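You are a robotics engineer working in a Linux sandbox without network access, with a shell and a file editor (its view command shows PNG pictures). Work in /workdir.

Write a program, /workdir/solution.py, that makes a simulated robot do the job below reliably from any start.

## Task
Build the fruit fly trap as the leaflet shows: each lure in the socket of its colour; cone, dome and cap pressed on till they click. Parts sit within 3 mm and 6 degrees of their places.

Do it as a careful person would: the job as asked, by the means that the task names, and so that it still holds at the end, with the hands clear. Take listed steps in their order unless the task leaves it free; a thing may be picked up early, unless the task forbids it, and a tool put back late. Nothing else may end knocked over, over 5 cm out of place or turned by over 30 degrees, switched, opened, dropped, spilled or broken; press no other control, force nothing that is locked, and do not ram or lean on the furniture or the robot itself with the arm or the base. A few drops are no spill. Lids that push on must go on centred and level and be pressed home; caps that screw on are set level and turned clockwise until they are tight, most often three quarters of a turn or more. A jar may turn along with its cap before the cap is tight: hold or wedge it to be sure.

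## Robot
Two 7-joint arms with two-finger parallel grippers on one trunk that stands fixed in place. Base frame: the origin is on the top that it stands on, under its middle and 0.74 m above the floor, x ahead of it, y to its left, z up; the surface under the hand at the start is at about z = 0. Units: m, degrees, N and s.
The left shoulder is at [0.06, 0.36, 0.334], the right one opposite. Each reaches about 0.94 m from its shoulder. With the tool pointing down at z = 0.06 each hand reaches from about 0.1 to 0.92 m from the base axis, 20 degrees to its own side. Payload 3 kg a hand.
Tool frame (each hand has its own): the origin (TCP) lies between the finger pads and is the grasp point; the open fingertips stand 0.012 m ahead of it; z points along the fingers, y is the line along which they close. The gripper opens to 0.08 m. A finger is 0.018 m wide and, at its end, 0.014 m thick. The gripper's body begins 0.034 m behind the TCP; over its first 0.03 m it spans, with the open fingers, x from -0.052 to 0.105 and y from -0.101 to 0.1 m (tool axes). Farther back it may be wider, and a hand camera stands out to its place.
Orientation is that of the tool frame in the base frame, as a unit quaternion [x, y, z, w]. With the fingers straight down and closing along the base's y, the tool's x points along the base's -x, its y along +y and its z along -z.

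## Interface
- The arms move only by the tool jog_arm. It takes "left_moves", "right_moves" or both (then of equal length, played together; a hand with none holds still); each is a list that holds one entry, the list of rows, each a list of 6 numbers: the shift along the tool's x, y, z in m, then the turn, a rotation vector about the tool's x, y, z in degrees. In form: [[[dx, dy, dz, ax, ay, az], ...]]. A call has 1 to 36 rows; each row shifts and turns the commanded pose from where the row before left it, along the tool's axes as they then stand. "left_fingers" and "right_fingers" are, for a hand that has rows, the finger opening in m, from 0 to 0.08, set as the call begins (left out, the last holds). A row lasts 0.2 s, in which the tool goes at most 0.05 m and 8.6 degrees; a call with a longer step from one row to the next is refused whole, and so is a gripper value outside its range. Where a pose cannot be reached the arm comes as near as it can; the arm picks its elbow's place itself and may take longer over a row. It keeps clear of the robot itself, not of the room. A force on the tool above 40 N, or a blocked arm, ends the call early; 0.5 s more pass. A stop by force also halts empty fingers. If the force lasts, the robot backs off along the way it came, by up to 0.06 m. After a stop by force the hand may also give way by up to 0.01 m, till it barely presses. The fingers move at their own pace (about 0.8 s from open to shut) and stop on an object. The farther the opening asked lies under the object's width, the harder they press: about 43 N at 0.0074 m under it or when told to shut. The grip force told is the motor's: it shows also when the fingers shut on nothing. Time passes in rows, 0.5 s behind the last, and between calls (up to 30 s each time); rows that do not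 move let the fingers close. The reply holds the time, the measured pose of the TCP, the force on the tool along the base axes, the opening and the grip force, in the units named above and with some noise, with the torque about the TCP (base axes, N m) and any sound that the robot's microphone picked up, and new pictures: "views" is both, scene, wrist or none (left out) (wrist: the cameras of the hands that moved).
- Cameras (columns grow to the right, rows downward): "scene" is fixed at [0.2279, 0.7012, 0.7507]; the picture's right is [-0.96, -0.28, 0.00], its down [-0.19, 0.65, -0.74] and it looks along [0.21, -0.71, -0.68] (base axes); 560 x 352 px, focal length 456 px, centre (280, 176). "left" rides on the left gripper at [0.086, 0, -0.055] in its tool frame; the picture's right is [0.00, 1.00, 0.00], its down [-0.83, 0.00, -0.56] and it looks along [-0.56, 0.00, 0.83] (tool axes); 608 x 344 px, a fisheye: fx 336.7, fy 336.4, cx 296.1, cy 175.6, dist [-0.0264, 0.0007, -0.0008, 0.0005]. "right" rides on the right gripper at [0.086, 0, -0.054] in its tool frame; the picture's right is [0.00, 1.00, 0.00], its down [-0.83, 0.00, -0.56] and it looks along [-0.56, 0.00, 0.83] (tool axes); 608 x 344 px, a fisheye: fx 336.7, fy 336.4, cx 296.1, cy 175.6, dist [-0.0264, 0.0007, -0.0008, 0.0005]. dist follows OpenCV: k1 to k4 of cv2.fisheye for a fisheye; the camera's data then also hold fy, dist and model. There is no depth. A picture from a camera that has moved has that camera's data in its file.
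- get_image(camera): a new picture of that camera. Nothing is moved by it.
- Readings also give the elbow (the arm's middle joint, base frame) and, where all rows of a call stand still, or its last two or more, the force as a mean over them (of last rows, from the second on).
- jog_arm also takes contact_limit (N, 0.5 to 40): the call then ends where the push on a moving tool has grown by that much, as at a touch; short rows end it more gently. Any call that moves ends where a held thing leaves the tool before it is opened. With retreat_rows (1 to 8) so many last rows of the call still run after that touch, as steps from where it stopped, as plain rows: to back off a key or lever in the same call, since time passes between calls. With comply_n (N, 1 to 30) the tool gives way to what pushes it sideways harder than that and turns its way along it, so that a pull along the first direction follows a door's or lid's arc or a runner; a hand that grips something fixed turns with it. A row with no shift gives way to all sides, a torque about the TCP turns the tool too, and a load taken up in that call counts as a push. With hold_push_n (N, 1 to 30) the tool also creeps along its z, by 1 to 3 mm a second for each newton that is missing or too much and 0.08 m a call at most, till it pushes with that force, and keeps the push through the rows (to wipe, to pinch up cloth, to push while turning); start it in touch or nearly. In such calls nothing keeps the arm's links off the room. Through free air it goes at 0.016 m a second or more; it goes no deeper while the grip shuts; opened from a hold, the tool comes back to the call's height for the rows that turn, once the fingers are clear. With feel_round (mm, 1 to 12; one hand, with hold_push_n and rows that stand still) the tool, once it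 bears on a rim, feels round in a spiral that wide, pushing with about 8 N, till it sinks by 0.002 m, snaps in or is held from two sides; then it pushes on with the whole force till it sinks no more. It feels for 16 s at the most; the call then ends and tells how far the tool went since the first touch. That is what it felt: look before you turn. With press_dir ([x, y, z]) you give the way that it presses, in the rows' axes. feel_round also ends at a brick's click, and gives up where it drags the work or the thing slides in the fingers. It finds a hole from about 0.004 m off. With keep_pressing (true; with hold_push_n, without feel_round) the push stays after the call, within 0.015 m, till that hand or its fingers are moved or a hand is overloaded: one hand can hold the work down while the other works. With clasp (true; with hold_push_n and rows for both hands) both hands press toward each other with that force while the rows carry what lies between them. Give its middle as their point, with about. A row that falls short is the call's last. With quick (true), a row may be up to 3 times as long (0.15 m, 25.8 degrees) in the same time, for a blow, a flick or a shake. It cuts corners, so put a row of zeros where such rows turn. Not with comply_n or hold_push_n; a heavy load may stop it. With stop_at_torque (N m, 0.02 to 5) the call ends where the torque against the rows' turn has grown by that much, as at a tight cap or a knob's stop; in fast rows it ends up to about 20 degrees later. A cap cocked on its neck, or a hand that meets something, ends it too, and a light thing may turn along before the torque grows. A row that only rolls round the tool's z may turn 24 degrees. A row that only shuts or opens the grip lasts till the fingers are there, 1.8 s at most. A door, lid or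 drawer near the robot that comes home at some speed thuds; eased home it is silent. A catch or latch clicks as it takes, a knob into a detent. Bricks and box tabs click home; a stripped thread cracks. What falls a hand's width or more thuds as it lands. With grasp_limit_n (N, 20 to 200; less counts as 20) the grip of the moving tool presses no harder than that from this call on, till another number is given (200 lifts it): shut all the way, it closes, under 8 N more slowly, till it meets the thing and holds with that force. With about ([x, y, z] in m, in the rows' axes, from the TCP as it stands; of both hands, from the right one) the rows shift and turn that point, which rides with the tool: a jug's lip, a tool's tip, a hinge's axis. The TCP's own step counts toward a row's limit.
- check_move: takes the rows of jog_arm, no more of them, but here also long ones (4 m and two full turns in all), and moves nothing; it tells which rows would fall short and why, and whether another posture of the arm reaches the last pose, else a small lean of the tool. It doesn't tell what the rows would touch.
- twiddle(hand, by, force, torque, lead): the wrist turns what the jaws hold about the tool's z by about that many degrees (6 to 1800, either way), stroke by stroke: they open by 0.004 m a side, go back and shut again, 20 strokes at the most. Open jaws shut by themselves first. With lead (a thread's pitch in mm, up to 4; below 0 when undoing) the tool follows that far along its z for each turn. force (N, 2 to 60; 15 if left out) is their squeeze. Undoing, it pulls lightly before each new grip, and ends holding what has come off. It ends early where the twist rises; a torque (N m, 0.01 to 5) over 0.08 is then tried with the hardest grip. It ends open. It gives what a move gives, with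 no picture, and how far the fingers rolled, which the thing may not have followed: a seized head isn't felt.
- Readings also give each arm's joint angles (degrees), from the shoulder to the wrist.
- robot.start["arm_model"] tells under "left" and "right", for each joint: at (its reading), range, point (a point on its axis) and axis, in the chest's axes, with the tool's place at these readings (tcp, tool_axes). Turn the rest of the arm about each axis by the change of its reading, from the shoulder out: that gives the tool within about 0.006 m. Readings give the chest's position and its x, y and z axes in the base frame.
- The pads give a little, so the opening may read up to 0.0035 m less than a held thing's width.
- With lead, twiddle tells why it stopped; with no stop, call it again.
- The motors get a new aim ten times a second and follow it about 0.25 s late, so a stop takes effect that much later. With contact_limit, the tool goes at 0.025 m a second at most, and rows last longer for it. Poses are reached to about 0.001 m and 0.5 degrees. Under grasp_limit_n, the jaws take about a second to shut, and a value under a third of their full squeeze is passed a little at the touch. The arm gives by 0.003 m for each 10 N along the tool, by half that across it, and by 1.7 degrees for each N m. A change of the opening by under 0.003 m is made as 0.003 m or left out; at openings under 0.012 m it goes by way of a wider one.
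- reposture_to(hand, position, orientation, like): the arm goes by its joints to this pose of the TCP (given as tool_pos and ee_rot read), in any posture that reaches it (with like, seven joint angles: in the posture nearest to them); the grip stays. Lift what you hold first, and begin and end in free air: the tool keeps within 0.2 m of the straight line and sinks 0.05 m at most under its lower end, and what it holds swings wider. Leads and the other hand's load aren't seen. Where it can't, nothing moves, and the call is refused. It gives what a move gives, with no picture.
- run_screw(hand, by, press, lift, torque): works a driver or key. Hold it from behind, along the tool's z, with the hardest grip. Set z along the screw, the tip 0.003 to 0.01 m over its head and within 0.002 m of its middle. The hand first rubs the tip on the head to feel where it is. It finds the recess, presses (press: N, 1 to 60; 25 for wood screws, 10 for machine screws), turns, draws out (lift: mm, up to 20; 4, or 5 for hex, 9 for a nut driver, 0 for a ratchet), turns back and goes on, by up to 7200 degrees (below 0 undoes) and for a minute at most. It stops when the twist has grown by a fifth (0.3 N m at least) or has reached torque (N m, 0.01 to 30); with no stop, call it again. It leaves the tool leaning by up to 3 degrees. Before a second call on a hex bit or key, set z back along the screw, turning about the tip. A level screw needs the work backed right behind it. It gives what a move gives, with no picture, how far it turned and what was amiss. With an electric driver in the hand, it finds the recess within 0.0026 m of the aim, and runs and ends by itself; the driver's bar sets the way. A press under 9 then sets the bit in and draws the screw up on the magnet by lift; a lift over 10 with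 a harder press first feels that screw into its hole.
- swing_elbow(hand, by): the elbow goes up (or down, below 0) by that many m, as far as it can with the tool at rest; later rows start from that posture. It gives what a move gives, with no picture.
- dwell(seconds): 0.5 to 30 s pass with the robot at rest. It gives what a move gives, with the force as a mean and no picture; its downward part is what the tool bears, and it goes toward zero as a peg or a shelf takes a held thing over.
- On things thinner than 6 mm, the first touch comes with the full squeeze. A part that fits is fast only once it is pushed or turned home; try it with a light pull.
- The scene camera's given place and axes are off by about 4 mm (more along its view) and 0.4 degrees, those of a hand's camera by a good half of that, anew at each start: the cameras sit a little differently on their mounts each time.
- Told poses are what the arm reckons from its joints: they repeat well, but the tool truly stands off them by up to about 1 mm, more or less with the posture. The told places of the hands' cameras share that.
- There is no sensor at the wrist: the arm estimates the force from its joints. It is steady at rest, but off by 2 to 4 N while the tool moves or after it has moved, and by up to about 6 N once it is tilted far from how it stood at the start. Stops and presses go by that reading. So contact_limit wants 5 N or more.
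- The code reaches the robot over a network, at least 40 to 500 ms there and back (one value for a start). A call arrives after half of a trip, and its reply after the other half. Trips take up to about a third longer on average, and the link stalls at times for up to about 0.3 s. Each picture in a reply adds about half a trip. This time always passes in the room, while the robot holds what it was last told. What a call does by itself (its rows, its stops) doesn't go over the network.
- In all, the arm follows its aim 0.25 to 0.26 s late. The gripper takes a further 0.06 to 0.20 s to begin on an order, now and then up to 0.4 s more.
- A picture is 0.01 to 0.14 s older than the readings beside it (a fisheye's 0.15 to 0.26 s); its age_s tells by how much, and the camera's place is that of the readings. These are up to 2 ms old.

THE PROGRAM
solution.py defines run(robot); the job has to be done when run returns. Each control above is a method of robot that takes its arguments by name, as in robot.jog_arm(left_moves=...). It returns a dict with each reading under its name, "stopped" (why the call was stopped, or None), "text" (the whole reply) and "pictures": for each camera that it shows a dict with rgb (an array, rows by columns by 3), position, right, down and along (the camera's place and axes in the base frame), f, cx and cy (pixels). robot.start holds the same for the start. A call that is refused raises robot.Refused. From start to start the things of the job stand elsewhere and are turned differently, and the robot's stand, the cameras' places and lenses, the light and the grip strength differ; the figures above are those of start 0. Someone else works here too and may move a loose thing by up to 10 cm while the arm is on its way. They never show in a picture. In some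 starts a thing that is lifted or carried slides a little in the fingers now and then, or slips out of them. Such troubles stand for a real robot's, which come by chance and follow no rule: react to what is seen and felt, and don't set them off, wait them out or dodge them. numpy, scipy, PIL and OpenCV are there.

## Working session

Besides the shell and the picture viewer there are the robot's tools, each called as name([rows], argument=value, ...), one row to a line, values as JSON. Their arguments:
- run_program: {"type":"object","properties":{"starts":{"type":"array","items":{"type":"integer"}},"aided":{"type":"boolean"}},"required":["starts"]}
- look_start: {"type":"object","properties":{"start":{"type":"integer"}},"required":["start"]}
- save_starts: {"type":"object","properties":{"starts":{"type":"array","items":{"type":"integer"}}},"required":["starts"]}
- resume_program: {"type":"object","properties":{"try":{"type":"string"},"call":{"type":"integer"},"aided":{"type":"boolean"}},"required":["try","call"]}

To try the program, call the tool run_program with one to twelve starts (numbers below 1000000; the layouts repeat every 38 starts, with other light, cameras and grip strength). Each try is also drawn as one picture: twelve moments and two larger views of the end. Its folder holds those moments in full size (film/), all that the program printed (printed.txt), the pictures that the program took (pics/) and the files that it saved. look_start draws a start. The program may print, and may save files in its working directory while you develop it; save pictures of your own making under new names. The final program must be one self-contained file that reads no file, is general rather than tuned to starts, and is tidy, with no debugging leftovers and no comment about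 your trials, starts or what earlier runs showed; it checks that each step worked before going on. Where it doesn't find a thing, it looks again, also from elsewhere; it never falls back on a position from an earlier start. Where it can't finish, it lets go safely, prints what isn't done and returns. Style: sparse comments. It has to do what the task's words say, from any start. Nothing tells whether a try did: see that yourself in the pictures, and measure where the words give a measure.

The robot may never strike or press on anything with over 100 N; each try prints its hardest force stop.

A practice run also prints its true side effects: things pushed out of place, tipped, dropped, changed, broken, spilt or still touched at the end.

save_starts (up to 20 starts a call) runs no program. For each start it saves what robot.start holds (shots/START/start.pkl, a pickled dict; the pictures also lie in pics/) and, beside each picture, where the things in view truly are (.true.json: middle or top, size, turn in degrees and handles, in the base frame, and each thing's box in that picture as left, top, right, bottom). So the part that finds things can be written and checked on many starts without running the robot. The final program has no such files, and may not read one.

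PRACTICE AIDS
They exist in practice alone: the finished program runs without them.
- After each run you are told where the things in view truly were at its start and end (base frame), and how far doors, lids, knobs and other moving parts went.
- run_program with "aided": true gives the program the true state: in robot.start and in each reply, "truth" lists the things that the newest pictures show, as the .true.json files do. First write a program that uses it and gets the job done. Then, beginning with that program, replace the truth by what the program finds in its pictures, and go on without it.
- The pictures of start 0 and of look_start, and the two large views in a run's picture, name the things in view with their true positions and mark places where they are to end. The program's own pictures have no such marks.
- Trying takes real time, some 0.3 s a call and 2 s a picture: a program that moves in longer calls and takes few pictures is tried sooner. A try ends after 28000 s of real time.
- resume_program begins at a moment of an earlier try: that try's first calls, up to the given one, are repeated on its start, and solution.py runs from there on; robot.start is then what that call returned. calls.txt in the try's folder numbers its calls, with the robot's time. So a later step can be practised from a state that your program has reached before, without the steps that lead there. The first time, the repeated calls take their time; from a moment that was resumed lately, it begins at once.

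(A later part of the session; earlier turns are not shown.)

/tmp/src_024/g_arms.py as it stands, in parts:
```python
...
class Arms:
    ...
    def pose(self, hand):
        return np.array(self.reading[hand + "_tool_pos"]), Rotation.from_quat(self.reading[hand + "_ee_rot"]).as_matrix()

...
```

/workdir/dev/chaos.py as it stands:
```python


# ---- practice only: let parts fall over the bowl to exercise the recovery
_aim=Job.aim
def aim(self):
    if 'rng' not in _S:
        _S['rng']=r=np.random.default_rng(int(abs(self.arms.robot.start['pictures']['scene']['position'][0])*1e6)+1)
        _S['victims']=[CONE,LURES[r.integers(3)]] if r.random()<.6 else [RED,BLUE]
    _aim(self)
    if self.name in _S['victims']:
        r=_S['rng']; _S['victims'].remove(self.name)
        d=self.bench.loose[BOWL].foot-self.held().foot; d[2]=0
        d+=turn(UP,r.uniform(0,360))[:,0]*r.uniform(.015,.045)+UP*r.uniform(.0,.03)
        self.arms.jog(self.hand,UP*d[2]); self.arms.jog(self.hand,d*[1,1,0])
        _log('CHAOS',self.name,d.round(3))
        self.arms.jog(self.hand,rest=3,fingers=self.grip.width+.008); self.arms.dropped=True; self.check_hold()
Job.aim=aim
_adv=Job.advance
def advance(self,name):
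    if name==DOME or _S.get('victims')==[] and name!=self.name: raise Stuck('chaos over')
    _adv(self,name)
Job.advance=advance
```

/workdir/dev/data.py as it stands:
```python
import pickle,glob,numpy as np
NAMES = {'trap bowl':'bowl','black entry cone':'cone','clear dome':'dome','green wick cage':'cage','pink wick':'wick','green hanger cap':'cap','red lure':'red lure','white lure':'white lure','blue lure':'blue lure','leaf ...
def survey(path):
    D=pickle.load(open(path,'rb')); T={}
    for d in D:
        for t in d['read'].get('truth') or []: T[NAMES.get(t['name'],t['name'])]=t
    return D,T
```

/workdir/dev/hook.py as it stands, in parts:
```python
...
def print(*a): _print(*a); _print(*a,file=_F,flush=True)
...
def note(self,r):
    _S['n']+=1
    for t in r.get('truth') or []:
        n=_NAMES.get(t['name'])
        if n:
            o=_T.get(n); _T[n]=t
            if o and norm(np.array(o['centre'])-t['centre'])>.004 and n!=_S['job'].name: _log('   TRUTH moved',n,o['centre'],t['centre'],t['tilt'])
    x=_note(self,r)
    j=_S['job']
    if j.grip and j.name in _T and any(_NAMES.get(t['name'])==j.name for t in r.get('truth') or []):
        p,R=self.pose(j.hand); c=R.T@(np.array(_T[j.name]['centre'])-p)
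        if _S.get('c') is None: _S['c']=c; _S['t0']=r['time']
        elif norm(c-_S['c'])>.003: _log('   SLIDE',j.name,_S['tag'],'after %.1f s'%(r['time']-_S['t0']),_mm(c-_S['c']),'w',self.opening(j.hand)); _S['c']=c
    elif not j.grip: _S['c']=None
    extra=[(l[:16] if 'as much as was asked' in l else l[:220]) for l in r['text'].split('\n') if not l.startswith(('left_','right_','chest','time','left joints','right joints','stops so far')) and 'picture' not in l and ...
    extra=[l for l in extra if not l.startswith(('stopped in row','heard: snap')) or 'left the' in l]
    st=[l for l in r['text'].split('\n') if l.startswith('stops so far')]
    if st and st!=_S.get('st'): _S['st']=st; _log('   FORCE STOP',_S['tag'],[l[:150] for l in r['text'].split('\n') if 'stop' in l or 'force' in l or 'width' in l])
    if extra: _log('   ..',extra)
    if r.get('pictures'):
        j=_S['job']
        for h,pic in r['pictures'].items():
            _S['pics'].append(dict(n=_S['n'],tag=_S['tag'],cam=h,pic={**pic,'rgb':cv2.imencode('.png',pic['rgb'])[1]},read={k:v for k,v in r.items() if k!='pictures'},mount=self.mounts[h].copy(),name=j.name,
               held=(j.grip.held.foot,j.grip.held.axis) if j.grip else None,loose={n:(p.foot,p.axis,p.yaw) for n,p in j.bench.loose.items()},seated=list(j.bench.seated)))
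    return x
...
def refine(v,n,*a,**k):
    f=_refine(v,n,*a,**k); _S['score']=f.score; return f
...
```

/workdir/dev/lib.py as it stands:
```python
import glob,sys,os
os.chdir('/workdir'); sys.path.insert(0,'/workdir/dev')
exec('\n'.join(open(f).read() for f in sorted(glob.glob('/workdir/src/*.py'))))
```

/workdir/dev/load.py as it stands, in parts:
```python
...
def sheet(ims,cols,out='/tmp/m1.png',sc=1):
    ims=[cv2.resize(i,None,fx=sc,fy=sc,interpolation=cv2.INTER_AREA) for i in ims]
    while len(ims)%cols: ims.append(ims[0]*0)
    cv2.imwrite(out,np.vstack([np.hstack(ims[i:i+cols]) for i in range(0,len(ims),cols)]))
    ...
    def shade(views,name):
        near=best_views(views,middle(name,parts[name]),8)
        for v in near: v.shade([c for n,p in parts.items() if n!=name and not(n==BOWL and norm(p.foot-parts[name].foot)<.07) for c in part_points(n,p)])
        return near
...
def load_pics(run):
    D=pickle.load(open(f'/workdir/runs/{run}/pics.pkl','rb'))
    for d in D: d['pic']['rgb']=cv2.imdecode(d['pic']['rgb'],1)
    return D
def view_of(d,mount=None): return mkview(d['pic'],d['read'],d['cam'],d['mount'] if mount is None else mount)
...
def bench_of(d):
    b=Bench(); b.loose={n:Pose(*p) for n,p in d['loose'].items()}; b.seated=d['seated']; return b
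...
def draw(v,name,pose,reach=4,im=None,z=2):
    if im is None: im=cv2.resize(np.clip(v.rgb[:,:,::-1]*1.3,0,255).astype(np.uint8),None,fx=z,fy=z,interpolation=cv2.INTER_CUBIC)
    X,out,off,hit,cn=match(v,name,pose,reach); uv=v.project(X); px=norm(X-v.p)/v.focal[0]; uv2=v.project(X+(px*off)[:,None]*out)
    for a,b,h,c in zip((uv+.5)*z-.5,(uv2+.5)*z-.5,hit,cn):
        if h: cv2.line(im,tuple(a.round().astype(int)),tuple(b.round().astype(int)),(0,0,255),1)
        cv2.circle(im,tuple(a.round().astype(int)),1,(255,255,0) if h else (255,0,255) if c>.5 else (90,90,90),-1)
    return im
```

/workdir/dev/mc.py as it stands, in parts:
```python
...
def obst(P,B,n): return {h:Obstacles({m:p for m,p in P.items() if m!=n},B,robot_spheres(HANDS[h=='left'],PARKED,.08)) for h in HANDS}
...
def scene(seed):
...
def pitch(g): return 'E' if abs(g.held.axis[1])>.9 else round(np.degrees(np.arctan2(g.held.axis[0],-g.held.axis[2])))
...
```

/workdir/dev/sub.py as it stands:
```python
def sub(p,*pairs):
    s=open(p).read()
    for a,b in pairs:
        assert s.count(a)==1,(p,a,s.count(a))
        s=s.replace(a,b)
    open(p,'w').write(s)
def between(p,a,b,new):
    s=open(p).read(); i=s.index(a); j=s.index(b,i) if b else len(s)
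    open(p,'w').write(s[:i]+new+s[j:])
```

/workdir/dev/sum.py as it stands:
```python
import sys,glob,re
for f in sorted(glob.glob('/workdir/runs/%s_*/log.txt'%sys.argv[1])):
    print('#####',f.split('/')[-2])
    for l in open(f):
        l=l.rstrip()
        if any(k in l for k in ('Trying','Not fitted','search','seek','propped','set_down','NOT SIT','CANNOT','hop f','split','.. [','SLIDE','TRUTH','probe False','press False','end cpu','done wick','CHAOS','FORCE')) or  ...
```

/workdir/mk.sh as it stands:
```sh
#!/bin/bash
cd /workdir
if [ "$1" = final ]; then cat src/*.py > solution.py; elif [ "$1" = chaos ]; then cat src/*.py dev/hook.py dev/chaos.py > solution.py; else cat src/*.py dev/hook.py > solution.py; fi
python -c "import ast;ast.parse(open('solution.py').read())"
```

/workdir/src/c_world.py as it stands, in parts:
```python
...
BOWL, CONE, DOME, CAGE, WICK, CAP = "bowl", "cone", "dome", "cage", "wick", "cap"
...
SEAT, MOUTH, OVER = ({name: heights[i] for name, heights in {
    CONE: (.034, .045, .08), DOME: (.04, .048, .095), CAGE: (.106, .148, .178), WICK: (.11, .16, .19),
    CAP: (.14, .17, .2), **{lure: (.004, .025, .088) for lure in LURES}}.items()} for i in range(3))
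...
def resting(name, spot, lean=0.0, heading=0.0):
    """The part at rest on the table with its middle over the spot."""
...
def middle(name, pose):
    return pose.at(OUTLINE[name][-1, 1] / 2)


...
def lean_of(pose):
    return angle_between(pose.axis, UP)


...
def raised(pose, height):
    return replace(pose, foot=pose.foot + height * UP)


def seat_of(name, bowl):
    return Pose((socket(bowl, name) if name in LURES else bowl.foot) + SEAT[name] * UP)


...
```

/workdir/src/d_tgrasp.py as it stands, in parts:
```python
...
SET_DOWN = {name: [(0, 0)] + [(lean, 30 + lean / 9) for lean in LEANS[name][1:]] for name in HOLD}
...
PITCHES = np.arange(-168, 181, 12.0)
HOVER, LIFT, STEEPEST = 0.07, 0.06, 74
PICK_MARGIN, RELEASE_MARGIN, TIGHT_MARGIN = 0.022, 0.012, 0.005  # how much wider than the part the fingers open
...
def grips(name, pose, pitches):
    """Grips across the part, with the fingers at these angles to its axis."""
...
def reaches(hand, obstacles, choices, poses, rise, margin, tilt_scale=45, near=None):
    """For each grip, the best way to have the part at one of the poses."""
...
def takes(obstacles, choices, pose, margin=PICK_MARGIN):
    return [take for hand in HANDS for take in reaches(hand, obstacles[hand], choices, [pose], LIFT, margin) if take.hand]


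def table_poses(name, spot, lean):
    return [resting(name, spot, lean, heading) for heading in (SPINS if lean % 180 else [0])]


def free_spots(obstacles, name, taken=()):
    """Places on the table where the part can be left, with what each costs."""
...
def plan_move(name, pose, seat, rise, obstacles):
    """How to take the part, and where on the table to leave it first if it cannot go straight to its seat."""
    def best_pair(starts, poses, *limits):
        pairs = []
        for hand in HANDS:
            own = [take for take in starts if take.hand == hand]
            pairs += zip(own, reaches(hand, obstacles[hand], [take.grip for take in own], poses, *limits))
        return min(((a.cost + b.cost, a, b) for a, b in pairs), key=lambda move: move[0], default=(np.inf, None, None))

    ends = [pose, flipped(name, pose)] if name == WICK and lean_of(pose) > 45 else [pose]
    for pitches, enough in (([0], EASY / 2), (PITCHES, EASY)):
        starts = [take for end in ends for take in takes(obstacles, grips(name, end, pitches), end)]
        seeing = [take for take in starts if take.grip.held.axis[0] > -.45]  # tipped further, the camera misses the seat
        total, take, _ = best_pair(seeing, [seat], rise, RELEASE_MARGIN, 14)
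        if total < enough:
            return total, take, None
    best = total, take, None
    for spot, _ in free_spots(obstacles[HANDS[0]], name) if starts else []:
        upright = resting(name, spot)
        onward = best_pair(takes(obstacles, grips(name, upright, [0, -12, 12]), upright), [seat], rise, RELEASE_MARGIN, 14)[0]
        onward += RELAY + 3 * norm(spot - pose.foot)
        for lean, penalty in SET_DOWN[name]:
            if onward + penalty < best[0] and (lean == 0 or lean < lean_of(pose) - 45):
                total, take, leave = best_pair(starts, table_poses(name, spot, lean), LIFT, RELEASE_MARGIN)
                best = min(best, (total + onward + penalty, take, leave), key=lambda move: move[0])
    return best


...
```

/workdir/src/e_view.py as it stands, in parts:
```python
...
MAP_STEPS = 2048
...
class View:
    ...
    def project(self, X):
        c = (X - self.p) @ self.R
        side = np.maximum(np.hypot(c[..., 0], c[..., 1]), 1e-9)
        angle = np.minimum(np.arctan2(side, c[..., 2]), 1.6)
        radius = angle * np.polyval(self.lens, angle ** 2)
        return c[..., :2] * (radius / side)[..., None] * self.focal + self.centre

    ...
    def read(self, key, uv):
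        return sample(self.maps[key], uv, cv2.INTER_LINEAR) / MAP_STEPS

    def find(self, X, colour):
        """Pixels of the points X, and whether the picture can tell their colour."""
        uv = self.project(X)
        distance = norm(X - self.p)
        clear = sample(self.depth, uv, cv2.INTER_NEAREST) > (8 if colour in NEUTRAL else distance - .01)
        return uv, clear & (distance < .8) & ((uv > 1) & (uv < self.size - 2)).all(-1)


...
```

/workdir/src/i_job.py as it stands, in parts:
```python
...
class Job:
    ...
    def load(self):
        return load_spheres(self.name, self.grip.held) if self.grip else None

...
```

```bash
cd /workdir/dev && grep -h "cap lean 1[34]" /tmp/mcA.txt /tmp/mcB.txt; cat > t34.py <<'E'
import sys; A=sys.argv[1:]; __name__='x'
exec(open('/workdir/dev/mc.py').read())
s,name,P,B,bowl=scene(1266); pose=P[name]; O=obst(P,B,name)
print(bowl.foot, pose)
print([pitch(g) for g in grips(name,pose,PITCHES)])
starts=takes(O,grips(name,pose,PITCHES),pose); print([(t.hand,pitch(t.grip),round(t.cost,1)) for t in starts])
seat=raised(seat_of(name,bowl),.004)
for spot,_ in free_spots(O['left'],name):
    up=resting(name,spot); T=takes(O,grips(name,up,[0,-12,12]),up)
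    print(spot.round(2),[(t.hand[0],pitch(t.grip),round(t.cost,1),round(reaches(t.hand,O[t.hand],[t.grip],[seat],OVER[name]-SEAT[name],RELEASE_MARGIN,14)[0].cost,1)) for t in T])
    for lean,pen in SET_DOWN[name]:
        if lean==0 or lean<lean_of(pose)-45: print('   ',lean,[(t.hand[0],pitch(t.grip),round(reaches(t.hand,O[t.hand],[t.grip],table_poses(name,spot,lean),LIFT,RELEASE_MARGIN)[0].cost,1)) for t in starts])
    break
E
python t34.py
```

```text
1003 L7 cap lean 131 at [ 0.06 -0.15] gap 79: [shift l-90:3>89] r-48:19>12 l0:1 OK 8s
1034 L23 cap lean 131 at [ 0.42 -0.01] gap 121: [shift l126:0>89] r60:16>12 l0:1 OK 12s
1063 L16 cap lean 141 at [ 0.31 -0.2 ] gap 100: l132:49>89 l84:21>23 l0:0 OK 15s
1065 L35 cap lean 131 at [0.48 0.1 ] gap 32: [shift l-108:0>89] r-48:16>12 r0:1 OK 12s
1067 L1 cap lean 131 at [0.36 0.31] gap 17: [shift l144:6>89] l60:16>12 r0:1 OK 8s
1073 L16 cap lean 131 at [ 0.31 -0.23] gap 86: [shift l126:0>89] r60:16>12 l0:0 OK 11s
1078 L33 cap lean 131 at [0.17 0.12] gap 70: [shift r-126:0>131] [shift r126:0>89] l-48:17>12 l0:1 OK 10s
1216 L9 cap lean 131 at [0.22 0.34] gap 53: [shift r-126:1>89] r-48:18>12 r0:1 OK 9s
1243 L5 cap lean 131 at [0.45 0.11] gap 77: [shift r126:0>89] l60:16>11 l0:1 OK 11s
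1250 L25 cap lean 131 at [0.16 0.22] gap 69: [shift r-108:1>89] l-48:16>12 r0:1 OK 9s
1262 L30 cap lean 131 at [ 0.4  -0.21] gap 146: [shift l126:0>89] l60:16>12 l0:0 OK 12s
1266 L27 cap lean 131 at [0.44 0.35] gap 43: [shift l-144:1>131] [shift l-144:0>131] [shift l-126:0>131] [shift l-126:0>131] [shift l-126:0>131] [shift l-126:0>131] [shift l-126:0>131] [shift l-126:0>131] FAIL 37s
[0.412 0.518 0.   ] Pose(foot=array([0.45045063, 0.36171599, 0.04083192]), axis=array([-0.41849405, -0.62805197, -0.65605903]), yaw=0.0, propped=False)
[-168, -108, -96, -84, -72, -60, 60, 72, 84, 96, 108, 168, 180]
[('left', -108, np.float64(2.8)), ('left', -96, np.float64(5.8)), ('right', -108, np.float64(0.6)), ('right', -96, np.float64(4.3))]
[0.38 0.   0.02] [('l', 0, np.float64(0.2), np.float64(0.3)), ('l', -12, np.float64(0.2), np.float64(1.0)), ('l', 12, np.float64(0.2), np.float64(1.0)), ('r', 0, np.float64(0.2), inf), ('r', -12, np.float64(0.2), inf), ('r', 12, np.float64(0.2), inf)]
    0 [('l', -108, inf), ('l', -96, inf), ('r', -108, inf), ('r', -96, inf)]
    12 [('l', -108, inf), ('l', -96, inf), ('r', -108, inf), ('r', -96, inf)]
    24 [('l', -108, inf), ('l', -96, inf), ('r', -108, inf), ('r', -96, inf)]
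    36 [('l', -108, inf), ('l', -96, inf), ('r', -108, inf), ('r', -96, inf)]
```

```bash
cd /workdir && python - <<'E'
exec(open('dev/sub.py').read())
sub('src/d_tgrasp.py',("lean < lean_of(pose) - 45):","lean < lean_of(pose) - 35):"))
E
python - <<'E'
import glob,re
n=0
for f in sorted(glob.glob('/workdir/runs/0*/log.txt')):
    if '/025_' in f: continue
    L=open(f).read().split('\n')
    if any('CHAOS' in l for l in L): continue
    n+=1
    pick=None; held=False
    for i,l in enumerate(L):
        if '=== pick' in l: pick=l; held=False
        if ' held w' in l: held=True
        if 'left the fingers' in l:
            nxt=next((x for x in L[i+1:] if '=== pick' in x or 'Not fitted' in x),'')
            print(f.split('/')[-2],l[18:32],'OVERSEAT' if held else '',pick.split(']')[0],L[i-1].split(']')[0],'|',nxt[nxt.find('lean'):][:40] if 'lean' in nxt else nxt[:90])
print(n)
E
```

```text
011_start0 dome left the  OVERSEAT [112 327 [175 520 | 
016_start6 wick left the   [245 422 [256 443 | Not fitted: wick, cap, because no hand can get at the wick.
017_start10 dome left the  OVERSEAT [135 259 [160 314 | [165 324] === pick dome left pitch 0 cost 2.7
017_start10 dome left the   [165 324 [169 334 | [198 400] === pick dome left pitch 0 cost 2.5
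017_start10 dome left the  OVERSEAT [198 400 [234 493 | Not fitted: dome, cage, wick, cap, because the dome is nowhere to be seen.
017_start4 white lure lef  [84 159 [94 178 | Not fitted: white lure, blue lure, dome, cage, wick, cap, because no hand can get at the w
017_start9 dome left the   [149 294 [151 300 | [161 319] === pick dome right pitch 0 cost 0.2
020_start10 blue lure left  [110 217 [112 221 | Not fitted: blue lure, dome, cage, wick, cap, because no hand can get at the blue lure.
020_start14 red lure left   [118 228 [120 236 | [130 255] === pick red lure right pitch 0 cost 0.1
020_start14 red lure left   [130 255 [132 259 | [142 279] === pick red lure right pitch 0 cost 0.1
020_start17 cone left the   [32 71 [35 92 | Not fitted: cone, red lure, white lure, blue lure, dome, cage, wick, cap, because no hand 
020_start18 white lure lef  [80 141 [82 146 | Not fitted: white lure, blue lure, dome, cage, wick, cap, because no hand can get at the w
021_start10 blue lure left  [101 205 [109 219 | lean 0 at [0.417 0.082 0.032]
021_start10 cage left the   [182 349 [190 364 | lean 84 at [ 0.3   -0.017  0.018]
021_start18 red lure left   [62 118 [70 130 | lean 0 at [ 0.317 -0.04   0.032]
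021_start21 red lure left   [58 114 [67 132 | lean 0 at [0.45  0.252 0.032]
021_start21 wick left the   [196 347 [205 363 | lean 90 at [0.402 0.052 0.01 ]
021_start25 cone left the   [32 65 [40 90 | lean 0 at [ 0.397 -0.024  0.015]
021_start25 cap left the f  [211 393 [222 414 | lean 140 at [0.127 0.207 0.032]
021_start25 cap left the f  [262 499 [272 524 | lean 0 at [0.232 0.141 0.018]
021_start25 cap left the f  [277 533 [286 547 | lean 0 at [0.233 0.139 0.018]
022_start30 cage left the   [157 277 [165 289 | lean 0 at [ 0.204 -0.174  0.027]
022_start34 cap left the f  [225 397 [236 418 | lean 90 at [0.226 0.168 0.024]
022_start35 cap left the f  [198 364 [211 388 | lean 131 at [0.303 0.139 0.029]
022_start35 cap left the f  [218 412 [227 434 | lean 90 at [0.319 0.107 0.024]
022_start35 cap left the f  [249 480 [258 496 | lean 0 at [ 0.401 -0.013  0.018]
024_start40 dome left the   [119 257 [127 273 | lean 0 at [ 0.49  -0.28   0.054]
024_start41 blue lure left  [102 240 [111 258 | lean 0 at [0.338 0.367 0.032]
024_start43 white lure lef  [80 149 [88 162 | lean 0 at [0.369 0.346 0.032]
024_start43 blue lure left  [113 200 [124 218 | lean 0 at [ 0.385 -0.051  0.032]
024_start43 blue lure left  [129 225 [137 237 | lean 0 at [ 0.386 -0.052  0.032]
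024_start43 dome left the   [163 275 [174 294 | lean 0 at [ 0.381 -0.244  0.054]
024_start43 cage left the   [205 344 [215 363 | lean 0 at [ 0.486 -0.355  0.027]
024_start43 cap left the f  [265 445 [277 466 | lean 90 at [0.382 0.129 0.024]
026_start50 white lure lef  [80 163 [89 179 | lean 89 at [0.161 0.286 0.008]
026_start59 white lure lef  [80 171 [89 187 | lean 89 at [0.283 0.233 0.008]
76
```

```bash
cd /workdir && sed -i "s/'left joints','right joints','stops so far')/'left joints','right joints','stops so far','head pan')/" dev/hook.py && ./mk.sh
```

```text
(no output)
```

run_program(starts=[50,60,61,62,63,64,65,66,67,68])

```text
start 50: the program ran to its end; ended at 576 s after 325 calls; force stops 0; side effects: none; picture: runs/028_start50/film.png
truly, at the start (base frame, m): trap bowl middle [0.263, 0.081, 0.024], turned 33.0 degrees; red lure middle [0.229, 0.424, 0.032], turned 178.0 degrees; white lure middle [0.138, 0.24, 0.032], turned -77.0 degrees; blue lure middle [0.203, 0.217, 0.032], turned 128.0 degrees; green wick cage middle [0.271, -0.162, 0.027], turned 72.0 degrees; pink wick middle [0.439, -0.098, 0.03], turned -59.0 degrees; black entry cone middle [0.393, 0.03, 0.015], turned 91.0 degrees; clear dome middle [0.136, -0.159, 0.054], turned 63.0 degrees; green hanger cap middle [0.529, -0.12, 0.028], turned 113.0 degrees; leaflet middle [0.63, 0.24, 0.133], turned -84.0 degrees
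truly, at the end (base frame, m): trap bowl middle [0.26, 0.082, 0.024], turned 32.0 degrees; red lure middle [0.239, 0.116, 0.036], turned 148.0 degrees; white lure middle [0.242, 0.047, 0.036], turned 51.0 degrees; blue lure middle [0.3, 0.084, 0.036], turned -164.0 degrees; green wick cage middle [0.26, 0.082, 0.133], turned 106.0 degrees; pink wick middle [0.26, 0.082, 0.14], turned 2.0 degrees; black entry cone middle [0.26, 0.082, 0.049], turned 41.0 degrees; clear dome middle [0.26, 0.082, 0.094], turned 35.0 degrees; green hanger cap middle [0.26, 0.082, 0.168], turned 125.0 degrees
Trying again: the white lure left the fingers.
Trying again: the hand did not get down to the white lure.
Trying again: the white lure left the fingers.

start 60: the program ran to its end; ended at 431 s after 248 calls; force stops 0; side effects: none; picture: runs/028_start60/film.png
truly, at the start (base frame, m): trap bowl middle [0.221, 0.095, 0.024], turned 140.0 degrees; red lure middle [0.44, 0.203, 0.032], turned 133.0 degrees; white lure middle [0.177, 0.257, 0.032], turned -27.0 degrees; blue lure middle [0.21, 0.346, 0.032], turned -94.0 degrees; green wick cage middle [0.216, -0.288, 0.027], turned 49.0 degrees; pink wick middle [0.454, -0.198, 0.03], turned -60.0 degrees; black entry cone middle [0.507, 0.234, 0.015], turned 54.0 degrees; clear dome middle [0.325, -0.149, 0.054], turned -122.0 degrees; green hanger cap middle [0.461, 0.018, 0.028], turned 127.0 degrees; leaflet middle [0.665, 0.206, 0.133], turned -87.0 degrees
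truly, at the end (base frame, m): trap bowl middle [0.222, 0.099, 0.024], turned 140.0 degrees; red lure middle [0.196, 0.068, 0.036], turned -144.0 degrees; white lure middle [0.261, 0.092, 0.036], turned 3.0 degrees; blue lure middle [0.208, 0.136, 0.036], turned -128.0 degrees; green wick cage middle [0.222, 0.099, 0.133], turned -44.0 degrees; black entry cone middle [0.222, 0.099, 0.049], turned 70.0 degrees; clear dome middle [0.222, 0.099, 0.094], turned 4.0 degrees; green hanger cap middle [0.222, 0.099, 0.168], turned 145.0 degrees

start 61: the program ran to its end; ended at 521 s after 285 calls; force stops 0; side effects: none; picture: runs/028_start61/film.png
truly, at the start (base frame, m): trap bowl middle [0.429, 0.453, 0.024], turned -130.0 degrees; red lure middle [0.458, 0.205, 0.032], turned 105.0 degrees; white lure middle [0.135, 0.603, 0.032], turned -131.0 degrees; blue lure middle [0.154, 0.273, 0.032], turned 156.0 degrees; green wick cage middle [0.367, 0.149, 0.027], turned -108.0 degrees; pink wick middle [0.243, -0.15, 0.03], turned 139.0 degrees; black entry cone middle [0.468, 0.131, 0.015], turned -50.0 degrees; clear dome middle [0.223, 0.044, 0.054], turned 64.0 degrees; green hanger cap middle [0.455, -0.048, 0.028], turned -142.0 degrees; leaflet middle [0.663, 0.398, 0.133], turned -91.0 degrees
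truly, at the end (base frame, m): trap bowl middle [0.428, 0.455, 0.024], turned -131.0 degrees; red lure middle [0.458, 0.429, 0.036], turned -139.0 degrees; white lure middle [0.436, 0.494, 0.036], turned -141.0 degrees; blue lure middle [0.39, 0.442, 0.036], turned 1.0 degrees; green wick cage middle [0.428, 0.455, 0.133], turned -124.0 degrees; black entry cone middle [0.428, 0.455, 0.049], turned 5.0 degrees; clear dome middle [0.428, 0.455, 0.094], turned 138.0 degrees; green hanger cap middle [0.428, 0.455, 0.168], turned -112.0 degrees
Trying again: the blue lure left the fingers.
Trying again: the blue lure left the fingers.

start 62: the program ran to its end; ended at 462 s after 241 calls; force stops 0; side effects: none; picture: runs/028_start62/film.png
truly, at the start (base frame, m): trap bowl middle [0.196, 0.052, 0.024], turned -68.0 degrees; red lure middle [0.292, 0.176, 0.032], turned 104.0 degrees; white lure middle [0.389, 0.172, 0.032], turned -16.0 degrees; blue lure middle [0.2, 0.27, 0.032], turned 61.0 degrees; green wick cage middle [0.473, -0.211, 0.027], turned 64.0 degrees; pink wick middle [0.342, -0.191, 0.03], turned -44.0 degrees; black entry cone middle [0.377, -0.018, 0.015], turned -116.0 degrees; clear dome middle [0.213, -0.217, 0.054], turned -166.0 degrees; green hanger cap middle [0.457, 0.023, 0.028], turned 18.0 degrees; leaflet middle [0.618, 0.14, 0.133], turned -89.0 degrees
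truly, at the end (base frame, m): trap bowl middle [0.198, 0.056, 0.024], turned -68.0 degrees; red lure middle [0.236, 0.07, 0.036], turned 137.0 degrees; white lure middle [0.167, 0.08, 0.036], turned -76.0 degrees; blue lure middle [0.193, 0.016, 0.036], turned 180.0 degrees; green wick cage middle [0.199, 0.055, 0.133], turned 86.0 degrees; pink wick middle [0.199, 0.054, 0.14], turned -21.0 degrees; black entry cone middle [0.198, 0.056, 0.049], turned -127.0 degrees; clear dome middle [0.198, 0.056, 0.094], turned -124.0 degrees; green hanger cap middle [0.198, 0.056, 0.168], turned 85.0 degrees

start 63: the program ran to its end; ended at 462 s after 242 calls; force stops 0; side effects: none; picture: runs/028_start63/film.png
truly, at the start (base frame, m): trap bowl middle [0.472, 0.127, 0.024], turned 79.0 degrees; red lure middle [0.355, 0.308, 0.032], turned 170.0 degrees; white lure middle [0.3, 0.477, 0.032], turned 163.0 degrees; blue lure middle [0.273, 0.101, 0.032], turned -93.0 degrees; green wick cage middle [0.387, -0.211, 0.027], turned -61.0 degrees; pink wick middle [0.331, -0.184, 0.03], turned 27.0 degrees; black entry cone middle [0.403, -0.025, 0.015], turned -22.0 degrees; clear dome middle [0.136, -0.151, 0.054], turned 75.0 degrees; green hanger cap middle [0.154, 0.178, 0.028], turned -82.0 degrees; leaflet middle [0.67, 0.115, 0.133], turned -90.0 degrees
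truly, at the end (base frame, m): trap bowl middle [0.475, 0.127, 0.024], turned 78.0 degrees; red lure middle [0.437, 0.135, 0.036], turned 84.0 degrees; white lure middle [0.488, 0.089, 0.036], turned 86.0 degrees; blue lure middle [0.502, 0.157, 0.036], turned -109.0 degrees; green wick cage middle [0.475, 0.127, 0.133], turned -100.0 degrees; pink wick middle [0.475, 0.127, 0.14], turned 57.0 degrees; black entry cone middle [0.475, 0.127, 0.049], turned -28.0 degrees; clear dome middle [0.475, 0.127, 0.094], turned 82.0 degrees; green hanger cap middle [0.475, 0.127, 0.168], turned -97.0 degrees

start 64: the program ran to its end; ended at 917 s after 381 calls; force stops 0; side effects: none; picture: runs/028_start64/film.png
truly, at the start (base frame, m): trap bowl middle [0.404, 0.318, 0.024], turned 146.0 degrees; red lure middle [0.464, 0.068, 0.032], turned -73.0 degrees; white lure middle [0.437, 0.441, 0.032], turned 118.0 degrees; blue lure middle [0.15, 0.204, 0.032], turned -117.0 degrees; green wick cage middle [0.22, -0.428, 0.027], turned 14.0 degrees; pink wick middle [0.114, -0.056, 0.03], turned -78.0 degrees; black entry cone middle [0.179, 0.061, 0.015], turned 132.0 degrees; clear dome middle [0.375, -0.071, 0.054], turned 98.0 degrees; green hanger cap middle [0.281, 0.09, 0.028], turned 94.0 degrees; leaflet middle [0.662, 0.229, 0.133], turned -94.0 degrees
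truly, at the end (base frame, m): trap bowl middle [0.403, 0.321, 0.024], turned 147.0 degrees; red lure middle [0.381, 0.287, 0.036], turned 30.0 degrees; white lure middle [0.443, 0.319, 0.036], turned -58.0 degrees; blue lure middle [0.385, 0.356, 0.036], turned -118.0 degrees; green wick cage middle [0.402, 0.322, 0.133], turned -130.0 degrees; pink wick middle [0.403, 0.322, 0.14], turned -63.0 degrees; black entry cone middle [0.403, 0.321, 0.049], turned 165.0 degrees; clear dome middle [0.403, 0.321, 0.094], turned 117.0 degrees; green hanger cap middle [0.403, 0.321, 0.168], turned 56.0 degrees
Trying again: the white lure does not sit in its place.

start 65: the program ran to its end; ended at 373 s after 220 calls; force stops 0; side effects: none; picture: runs/028_start65/film.png
truly, at the start (base frame, m): trap bowl middle [0.413, 0.517, 0.024], turned 1.0 degrees; red lure middle [0.315, 0.653, 0.032], turned -88.0 degrees; white lure middle [0.18, 0.631, 0.032], turned 160.0 degrees; blue lure middle [0.246, 0.508, 0.032], turned 37.0 degrees; green wick cage middle [0.475, 0.078, 0.027], turned 54.0 degrees; pink wick middle [0.429, -0.184, 0.03], turned -170.0 degrees; black entry cone middle [0.421, 0.402, 0.015], turned -112.0 degrees; clear dome middle [0.156, 0.103, 0.054], turned 45.0 degrees; green hanger cap middle [0.339, 0.076, 0.028], turned -39.0 degrees; leaflet middle [0.621, 0.453, 0.133], turned -95.0 degrees
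truly, at the end (base frame, m): trap bowl middle [0.414, 0.517, 0.024], turned 1.0 degrees; red lure middle [0.413, 0.557, 0.036], turned -124.0 degrees; white lure middle [0.38, 0.497, 0.036], turned 133.0 degrees; blue lure middle [0.449, 0.498, 0.036], turned -23.0 degrees; green wick cage middle [0.414, 0.517, 0.133], turned 64.0 degrees; black entry cone middle [0.414, 0.517, 0.049], turned -69.0 degrees; clear dome middle [0.414, 0.517, 0.094], turned 91.0 degrees; green hanger cap middle [0.414, 0.517, 0.168], turned 76.0 degrees

start 66: the program ran to its end; ended at 441 s after 229 calls; force stops 0; side effects: none; picture: runs/028_start66/film.png
truly, at the start (base frame, m): trap bowl middle [0.312, 0.024, 0.024], turned 71.0 degrees; white lure middle [0.426, 0.134, 0.032], turned -42.0 degrees; blue lure middle [0.409, 0.188, 0.032], turned -52.0 degrees; green wick cage middle [0.441, -0.204, 0.027], turned -134.0 degrees; pink wick middle [0.134, -0.514, 0.03], turned 174.0 degrees; black entry cone middle [0.466, -0.035, 0.015], turned -97.0 degrees; clear dome middle [0.295, -0.21, 0.054], turned -57.0 degrees; green hanger cap middle [0.457, -0.109, 0.028], turned -129.0 degrees; leaflet middle [0.665, 0.042, 0.133], turned -91.0 degrees
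truly, at the end (base frame, m): trap bowl middle [0.316, 0.024, 0.024], turned 71.0 degrees; red lure middle [0.278, 0.037, 0.036], turned 10.0 degrees; white lure middle [0.323, -0.015, 0.036], turned -37.0 degrees; blue lure middle [0.346, 0.05, 0.036], turned -75.0 degrees; green wick cage middle [0.315, 0.024, 0.133], turned -133.0 degrees; black entry cone middle [0.316, 0.024, 0.049], turned -118.0 degrees; clear dome middle [0.316, 0.024, 0.094], turned -24.0 degrees; green hanger cap middle [0.316, 0.024, 0.168], turned -84.0 degrees

start 67: the program ran to its end; ended at 412 s after 238 calls; force stops 0; side effects: none; picture: runs/028_start67/film.png
truly, at the start (base frame, m): trap bowl middle [0.364, 0.045, 0.024], turned -87.0 degrees; red lure middle [0.384, 0.519, 0.032], turned 52.0 degrees; white lure middle [0.382, 0.147, 0.032], turned -2.0 degrees; blue lure middle [0.381, 0.311, 0.032], turned -24.0 degrees; green wick cage middle [0.495, -0.014, 0.027], turned -105.0 degrees; pink wick middle [0.083, -0.195, 0.03], turned -70.0 degrees; black entry cone middle [0.443, 0.268, 0.015], turned 3.0 degrees; clear dome middle [0.551, -0.17, 0.054], turned -166.0 degrees; green hanger cap middle [0.199, 0.052, 0.028], turned -105.0 degrees; leaflet middle [0.65, 0.286, 0.133], turned -89.0 degrees
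truly, at the end (base frame, m): trap bowl middle [0.366, 0.047, 0.024], turned -86.0 degrees; red lure middle [0.407, 0.05, 0.036], turned -32.0 degrees; white lure middle [0.344, 0.08, 0.036], turned -119.0 degrees; blue lure middle [0.349, 0.011, 0.036], turned 158.0 degrees; green wick cage middle [0.367, 0.047, 0.133], turned -123.0 degrees; pink wick middle [0.368, 0.048, 0.14], turned -56.0 degrees; black entry cone middle [0.366, 0.047, 0.049], turned 0.0 degrees; clear dome middle [0.366, 0.047, 0.094], turned -138.0 degrees; green hanger cap middle [0.366, 0.047, 0.168], turned -136.0 degrees

start 68: the program ran to its end; ended at 478 s after 250 calls; force stops 0; side effects: none; picture: runs/028_start68/film.png
truly, at the start (base frame, m): trap bowl middle [0.429, 0.172, 0.024], turned 15.0 degrees; red lure middle [0.288, -0.004, 0.032], turned -118.0 degrees; white lure middle [0.459, 0.289, 0.032], turned 67.0 degrees; blue lure middle [0.108, 0.171, 0.032], turned -9.0 degrees; green wick cage middle [0.203, -0.172, 0.027], turned 113.0 degrees; pink wick middle [0.281, -0.389, 0.03], turned 155.0 degrees; black entry cone middle [0.2, 0.193, 0.015], turned 74.0 degrees; clear dome middle [0.38, -0.126, 0.054], turned -1.0 degrees; green hanger cap middle [0.456, -0.269, 0.028], turned -129.0 degrees; leaflet middle [0.672, -0.001, 0.133], turned -93.0 degrees
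truly, at the end (base frame, m): trap bowl middle [0.431, 0.174, 0.024], turned 15.0 degrees; red lure middle [0.422, 0.213, 0.036], turned -22.0 degrees; white lure middle [0.403, 0.146, 0.036], turned 53.0 degrees; blue lure middle [0.47, 0.164, 0.036], turned 6.0 degrees; green wick cage middle [0.431, 0.175, 0.133], turned 81.0 degrees; black entry cone middle [0.431, 0.174, 0.049], turned 20.0 degrees; clear dome middle [0.431, 0.174, 0.094], turned 73.0 degrees; green hanger cap middle [0.431, 0.174, 0.168], turned -100.0 degrees
Trying again: the white lure left the fingers.
```

```bash
cd /workdir && python dev/sum.py 028 | cut -c1-200
```

```text
##### 028_start50
[88 174]    .. ['stopped in row 4 (right hand): the held thing left the tool; the commanded pose is now the measured one']
Trying again: the white lure left the fingers.
[88 174] search white lure
[94 183]    seek white lure 2 0.81 [0.1   0.291 0.008] [ 0.63 -0.78  0.02]
[94 183] === pick white lure right pitch 72 skew 0 doubt 3.1 cost 7.8 lean 89 at [0.12  0.266 0.008]
[97 188]    CANNOT REACH
[98 188]    CANNOT REACH
[99 188]    CANNOT REACH
Trying again: the hand did not get down to the white lure.
[109 205] set_down [ 0.46 -0.38  0.  ] [0. 0. 1.]
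[117 221] === pick white lure right pitch -41 skew -38 doubt 8.1 cost 7.9 lean 89 at [0.118 0.268 0.008]
[121 235]    seek white lure 1 0.83 [0.144 0.222 0.008] [-0.99  0.11  0.02]
[121 235] === pick white lure right pitch 126 skew 0 doubt 3.1 cost 3.5 lean 89 at [0.112 0.225 0.008]
[130 248] set_down [0.408 0.224 0.008] [-0.87  0.5   0.02]
[133 253]    .. ['stopped in row 2 (right hand): the held thing left the tool; the commanded pose is now the measured one']
Trying again: the white lure left the fingers.
[134 254] search white lure
[139 263]    seek white lure 2 0.88 [0.412 0.223 0.008] [-0.9   0.44  0.02]
[139 263] === pick white lure left pitch 72 cost 2.8 lean 89 at [0.384 0.237 0.008]
[150 288] set_down [0.38 0.24 0.  ] [0. 0. 1.]
[251 456]      probe False 52.5[0.2,-0.4] F0 47.9[0.2,0.4] F-0 44.5[0.6,-0.6] F-0 38.9[0.1,-0.2] F-0! 52.9[0.4,-0.7] F-1
[284 509]      probe False 60.2[0.4,-0.4] F2 56.5[0.1,-0.3] F3 52.6[-0.4,0.0] F3 47.3[-0.1,0.2] F3! 60.3[-0.5,0.1] F-0
[297 529]   done wick []
[325 576] end cpu 50
##### 028_start60
[107 211] set_down [0.44 0.28 0.  ] [0. 0. 1.]
[203 362]      probe False 59.9[-0.2,0.3] F1 56.0[-0.1,-0.4] F1 53.1[-0.3,0.4] F1 47.1[0.2,0.9] F2! 60.2[0.2,0.7] F-0
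[216 382]   done wick []
[248 431] end cpu 48
##### 028_start61
[114 228] set_down [0.6  0.04 0.  ] [0. 0. 1.]
[115 230]    .. ['stopped (right hand): the held thing left the tool; the commanded pose is now the measured one']
[115 230]    hop failed 2
Trying again: the blue lure left the fingers.
[115 230] search blue lure
[120 238]    seek blue lure 2 0.91 [0.602 0.161 0.008] [ 0.95 -0.32  0.02]
[120 238] === pick blue lure right pitch E cost 5.1 lean 89 at [0.632 0.15  0.008]
[129 253] set_down [ 0.412 -0.364  0.008] [ 0.87 -0.5   0.02]
[136 265] === pick blue lure right pitch 72 cost 0.3 lean 89 at [ 0.437 -0.384  0.008]
[144 282]    .. ['stopped in row 4 (right hand): the held thing left the tool; the commanded pose is now the measured one']
Trying again: the blue lure left the fingers.
[144 282] search blue lure
[149 290]    seek blue lure 2 0.90 [ 0.408 -0.367  0.008] [ 0.86 -0.51  0.02]
[149 290] === pick blue lure right pitch 72 cost 0.3 lean 89 at [ 0.436 -0.383  0.008]
[157 306] set_down [ 0.38 -0.3   0.  ] [0. 0. 1.]
[258 474]   done wick []
[285 521] end cpu 44
##### 028_start62
[115 240]      probe False 31.4[0.0,-0.4] F-1 26.8[0.2,-0.6] F-0 23.7[0.7,1.0] F0 18.2[0.4,0.9] F-0! 31.1[-0.5,0.3] F-3
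[125 256]      probe False 30.6[0.1,-0.2] F-0 27.2[-0.2,0.7] F-1 24.3[0.1,-0.2] F-1 17.9[-0.0,0.2] F-0! 31.0[0.2,-0.2] F-3
[208 403]   done wick []
[241 462] end cpu 47
##### 028_start63
[132 276]    seek dome 1 0.81 [ 0.141 -0.088  0.   ] [0. 0. 1.]
[178 350]      probe False 51.6[-0.0,-0.0] F2 48.3[0.2,0.1] F2 44.8[0.1,-0.2] F3 37.1[0.6,-0.1] F2! 52.6[0.3,0.4] F-1
[212 409]   done wick []
[242 462] end cpu 51
##### 028_start64
[35 106]    seek cone 1 0.55 [0.165 0.067 0.023] [ 0.8  -0.32 -0.5 ]
[35 106] === pick cone right pitch 96 cost 0.9 lean 120 at [0.177 0.063 0.015]
[39 124]    seek cone 1 0.75 [0.178 0.061 0.   ] [0. 0. 1.]
[43 134]    seek cone 1 0.55 [0.165 0.063 0.023] [ 0.83  0.23 -0.5 ]
[43 134] === pick cone right pitch 126 skew 0 doubt 1.0 cost 0.5 lean 120 at [0.178 0.066 0.015]
[47 149]    seek cone 1 0.66 [0.179 0.061 0.   ] [0. 0. 1.]
[50 159]    seek cone 1 0.51 [0.165 0.063 0.023] [ 0.82  0.27 -0.5 ]
[59 184] set_down [ 0.56 -0.22  0.  ] [0. 0. 1.]
[67 198] === pick cone right pitch 96 cost 0.5 lean 120 at [0.178 0.067 0.015]
[70 209]    seek cone 1 0.79 [0.178 0.061 0.   ] [0. 0. 1.]
[73 219]    seek cone 1 0.50 [0.166 0.069 0.023] [ 0.65 -0.57 -0.5 ]
[73 219] === pick cone left pitch 96 cost 0.6 lean 120 at [0.176 0.061 0.015]
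[78 241]    seek cone 1 0.81 [0.178 0.061 0.   ] [0. 0. 1.]
[83 253]    seek cone 1 0.57 [0.165 0.067 0.023] [ 0.81 -0.29 -0.5 ]
[83 253] === pick cone left pitch 96 cost 0.8 lean 120 at [0.177 0.062 0.015]
[88 274]    seek cone 1 0.84 [0.178 0.061 0.   ] [0. 0. 1.]
[93 286]    seek cone 1 0.52 [0.166 0.069 0.023] [ 0.65 -0.57 -0.5 ]
[93 286] === pick cone left pitch 96 cost 0.6 lean 120 at [0.176 0.06  0.015]
[98 308]    seek cone 1 0.83 [0.178 0.061 0.   ] [0. 0. 1.]
[103 321]    seek cone 1 0.60 [0.165 0.067 0.023] [ 0.78 -0.38 -0.5 ]
[103 321] === pick cone left pitch 96 cost 0.6 lean 120 at [0.177 0.062 0.015]
[108 342]    seek cone 1 0.82 [0.177 0.061 0.   ] [0. 0. 1.]
[113 354]    seek cone 1 0.56 [0.165 0.067 0.023] [ 0.8  -0.33 -0.5 ]
[113 354] === pick cone left pitch 96 cost 0.7 lean 120 at [0.177 0.062 0.015]
[118 376]    seek cone 1 0.83 [0.178 0.061 0.   ] [0. 0. 1.]
[123 387]    seek cone 1 0.55 [0.165 0.067 0.023] [ 0.79 -0.36 -0.5 ]
[123 387] === pick cone left pitch 96 cost 0.7 lean 120 at [0.177 0.062 0.015]
[128 408]    seek cone 1 0.83 [0.178 0.061 0.   ] [0. 0. 1.]
[133 421]    seek cone 1 0.50 [0.165 0.067 0.023] [ 0.79 -0.35 -0.5 ]
[133 421] === pick cone left pitch 96 cost 0.7 lean 120 at [0.177 0.062 0.015]
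[138 442]    seek cone 1 0.83 [0.177 0.061 0.   ] [0. 0. 1.]
[143 454]    seek cone 1 0.57 [0.166 0.069 0.023] [ 0.65 -0.57 -0.5 ]
[143 454] === pick cone left pitch 96 cost 0.6 lean 120 at [0.176 0.061 0.015]
[148 475]    seek cone 1 0.82 [0.177 0.062 0.   ] [0. 0. 1.]
[169 512]      probe False 20.8[0.7,-0.0] F0 16.9[-1.0,-0.3] F0 14.1[0.5,-0.2] F-0 10.5[0.3,0.9] F-1! 21.3[0.0,0.5] F-1
[232 623]   NOT SITTING white lure 0.39
Trying again: the white lure does not sit in its place.
[232 623] search white lure
[237 632]    seek white lure 2 0.83 [0.143 0.71  0.008] [ 1.   -0.03  0.02]
[237 632] === pick white lure left pitch -48 cost 1.2 lean 89 at [0.175 0.709 0.008]
[239 641]    seek white lure 1 0.31 [0.1   0.767 0.008] [ 1.   -0.    0.02]
[239 641]   confirm white lure False 0.01 [0.1431 0.7098 0.0079]
[239 641] search white lure
[244 651]    seek white lure 2 0.33 [0.552 0.214 0.008] [-0.93  0.37  0.02]
[246 655]    seek white lure 3 0.33 [0.552 0.214 0.008] [-0.93  0.37  0.02]
[248 660]    seek white lure 4 0.40 [0.274 0.428 0.008] [1.   0.   0.02]
[250 670]    seek white lure 5 0.55 [0.559 0.029 0.008] [ 0.49 -0.87  0.02]
[252 675]    seek white lure 6 0.49 [0.566 0.018 0.008] [ 0.49 -0.87  0.02]
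[351 860]   done wick []
[381 917] end cpu 179
##### 028_start65
[107 197]    split hop 1
[108 199]    split hop 1
[109 201]    split hop 1
[191 328]   done wick []
[193 332]    seek cap 1 0.83 [0.41  0.118 0.   ] [0. 0. 1.]
[219 373] end cpu 32
##### 028_start66
[198 388]   done wick []
[229 441] end cpu 37
##### 028_start67
[174 312]      probe False 52.1[0.4,-0.1] F-0 48.1[-0.3,0.1] F0 44.5[-0.1,0.1] F0 38.9[0.0,-0.3] F2! 52.4[-0.2,-0.1] F0
[208 365]   done wick []
[238 412] end cpu 33
##### 028_start68
[91 188]    .. ['stopped in row 4 (right hand): the held thing left the tool; the commanded pose is now the measured one']
Trying again: the white lure left the fingers.
[91 188] search white lure
[96 205]    seek white lure 2 0.89 [0.46  0.287 0.   ] [0. 0. 1.]
[187 360]      probe False 52.1[-0.1,-0.0] F-0 48.2[-0.3,0.1] F0 44.6[0.4,-0.1] F0 39.4[0.4,-0.5] F0! 52.0[0.6,0.7] F-2
[220 423]   done wick []
[250 478] end cpu 37
```

```bash
cd /workdir/dev && cat > t35.py <<'E'
exec(open('/workdir/dev/load.py').read())
D={d['n']:d for d in load_pics('028_start64')}
print([(n,d['tag']) for n,d in D.items() if n<60 or 228<n<256])
ims=[]
for n in (35,43,39,148):
    d=D[n]; v=view_of(d); b=bench_of(d); b.shade([v],CONE)
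    up=resting(CONE,(.178,.061))
    f=refine([v],CONE,up); print(n,f.score,f.pose.foot)
    c=v.project(middle(CONE,up)).round().astype(int)
    z=4; h=50
    def crop(im,zz=1):
        M=np.array([[z/zz,0,z*(h-c[0])],[0,z/zz,z*(h-c[1])]],float); return cv2.warpAffine(im,M,(2*h*z,2*h*z),flags=cv2.INTER_NEAREST)
    ims.append(crop(draw(v,CONE,f.pose,z=4),4))
    ims.append(crop(cv2.cvtColor(np.clip(v.maps['dark']/MAP_STEPS*255,0,255).astype(np.uint8),cv2.COLOR_GRAY2BGR)))
sheet(ims,4,'/tmp/m1.png',.8)
E
python t35.py
```

```text
[(5, 'survey'), (7, 'survey'), (9, 'survey'), (11, 'survey'), (13, 'survey'), (15, 'survey'), (17, 'survey'), (20, 'survey'), (22, 'survey'), (24, 'survey'), (26, 'survey'), (28, 'survey'), (30, 'survey'), (32, 'survey'), (35, 'pick'), (39, 'pick'), (43, 'pick'), (47, 'pick'), (50, 'pick'), (53, 'pick'), (58, 'pick'), (232, 'insert'), (235, 'search'), (237, 'search'), (239, 'pick'), (242, 'search'), (244, 'search'), (246, 'search'), (248, 'search'), (250, 'search'), (252, 'search')]
35 0.27713082256523186 [0.17925445 0.0612099  0.        ]
43 0.24989384685827523 [0.17970277 0.06133011 0.        ]
39 0.7466917170464066 [1.78240725e-01 6.14185525e-02 1.73472348e-18]
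148 0.8172293994030626 [1.77178016e-01 6.17393087e-02 1.73472348e-18]
```

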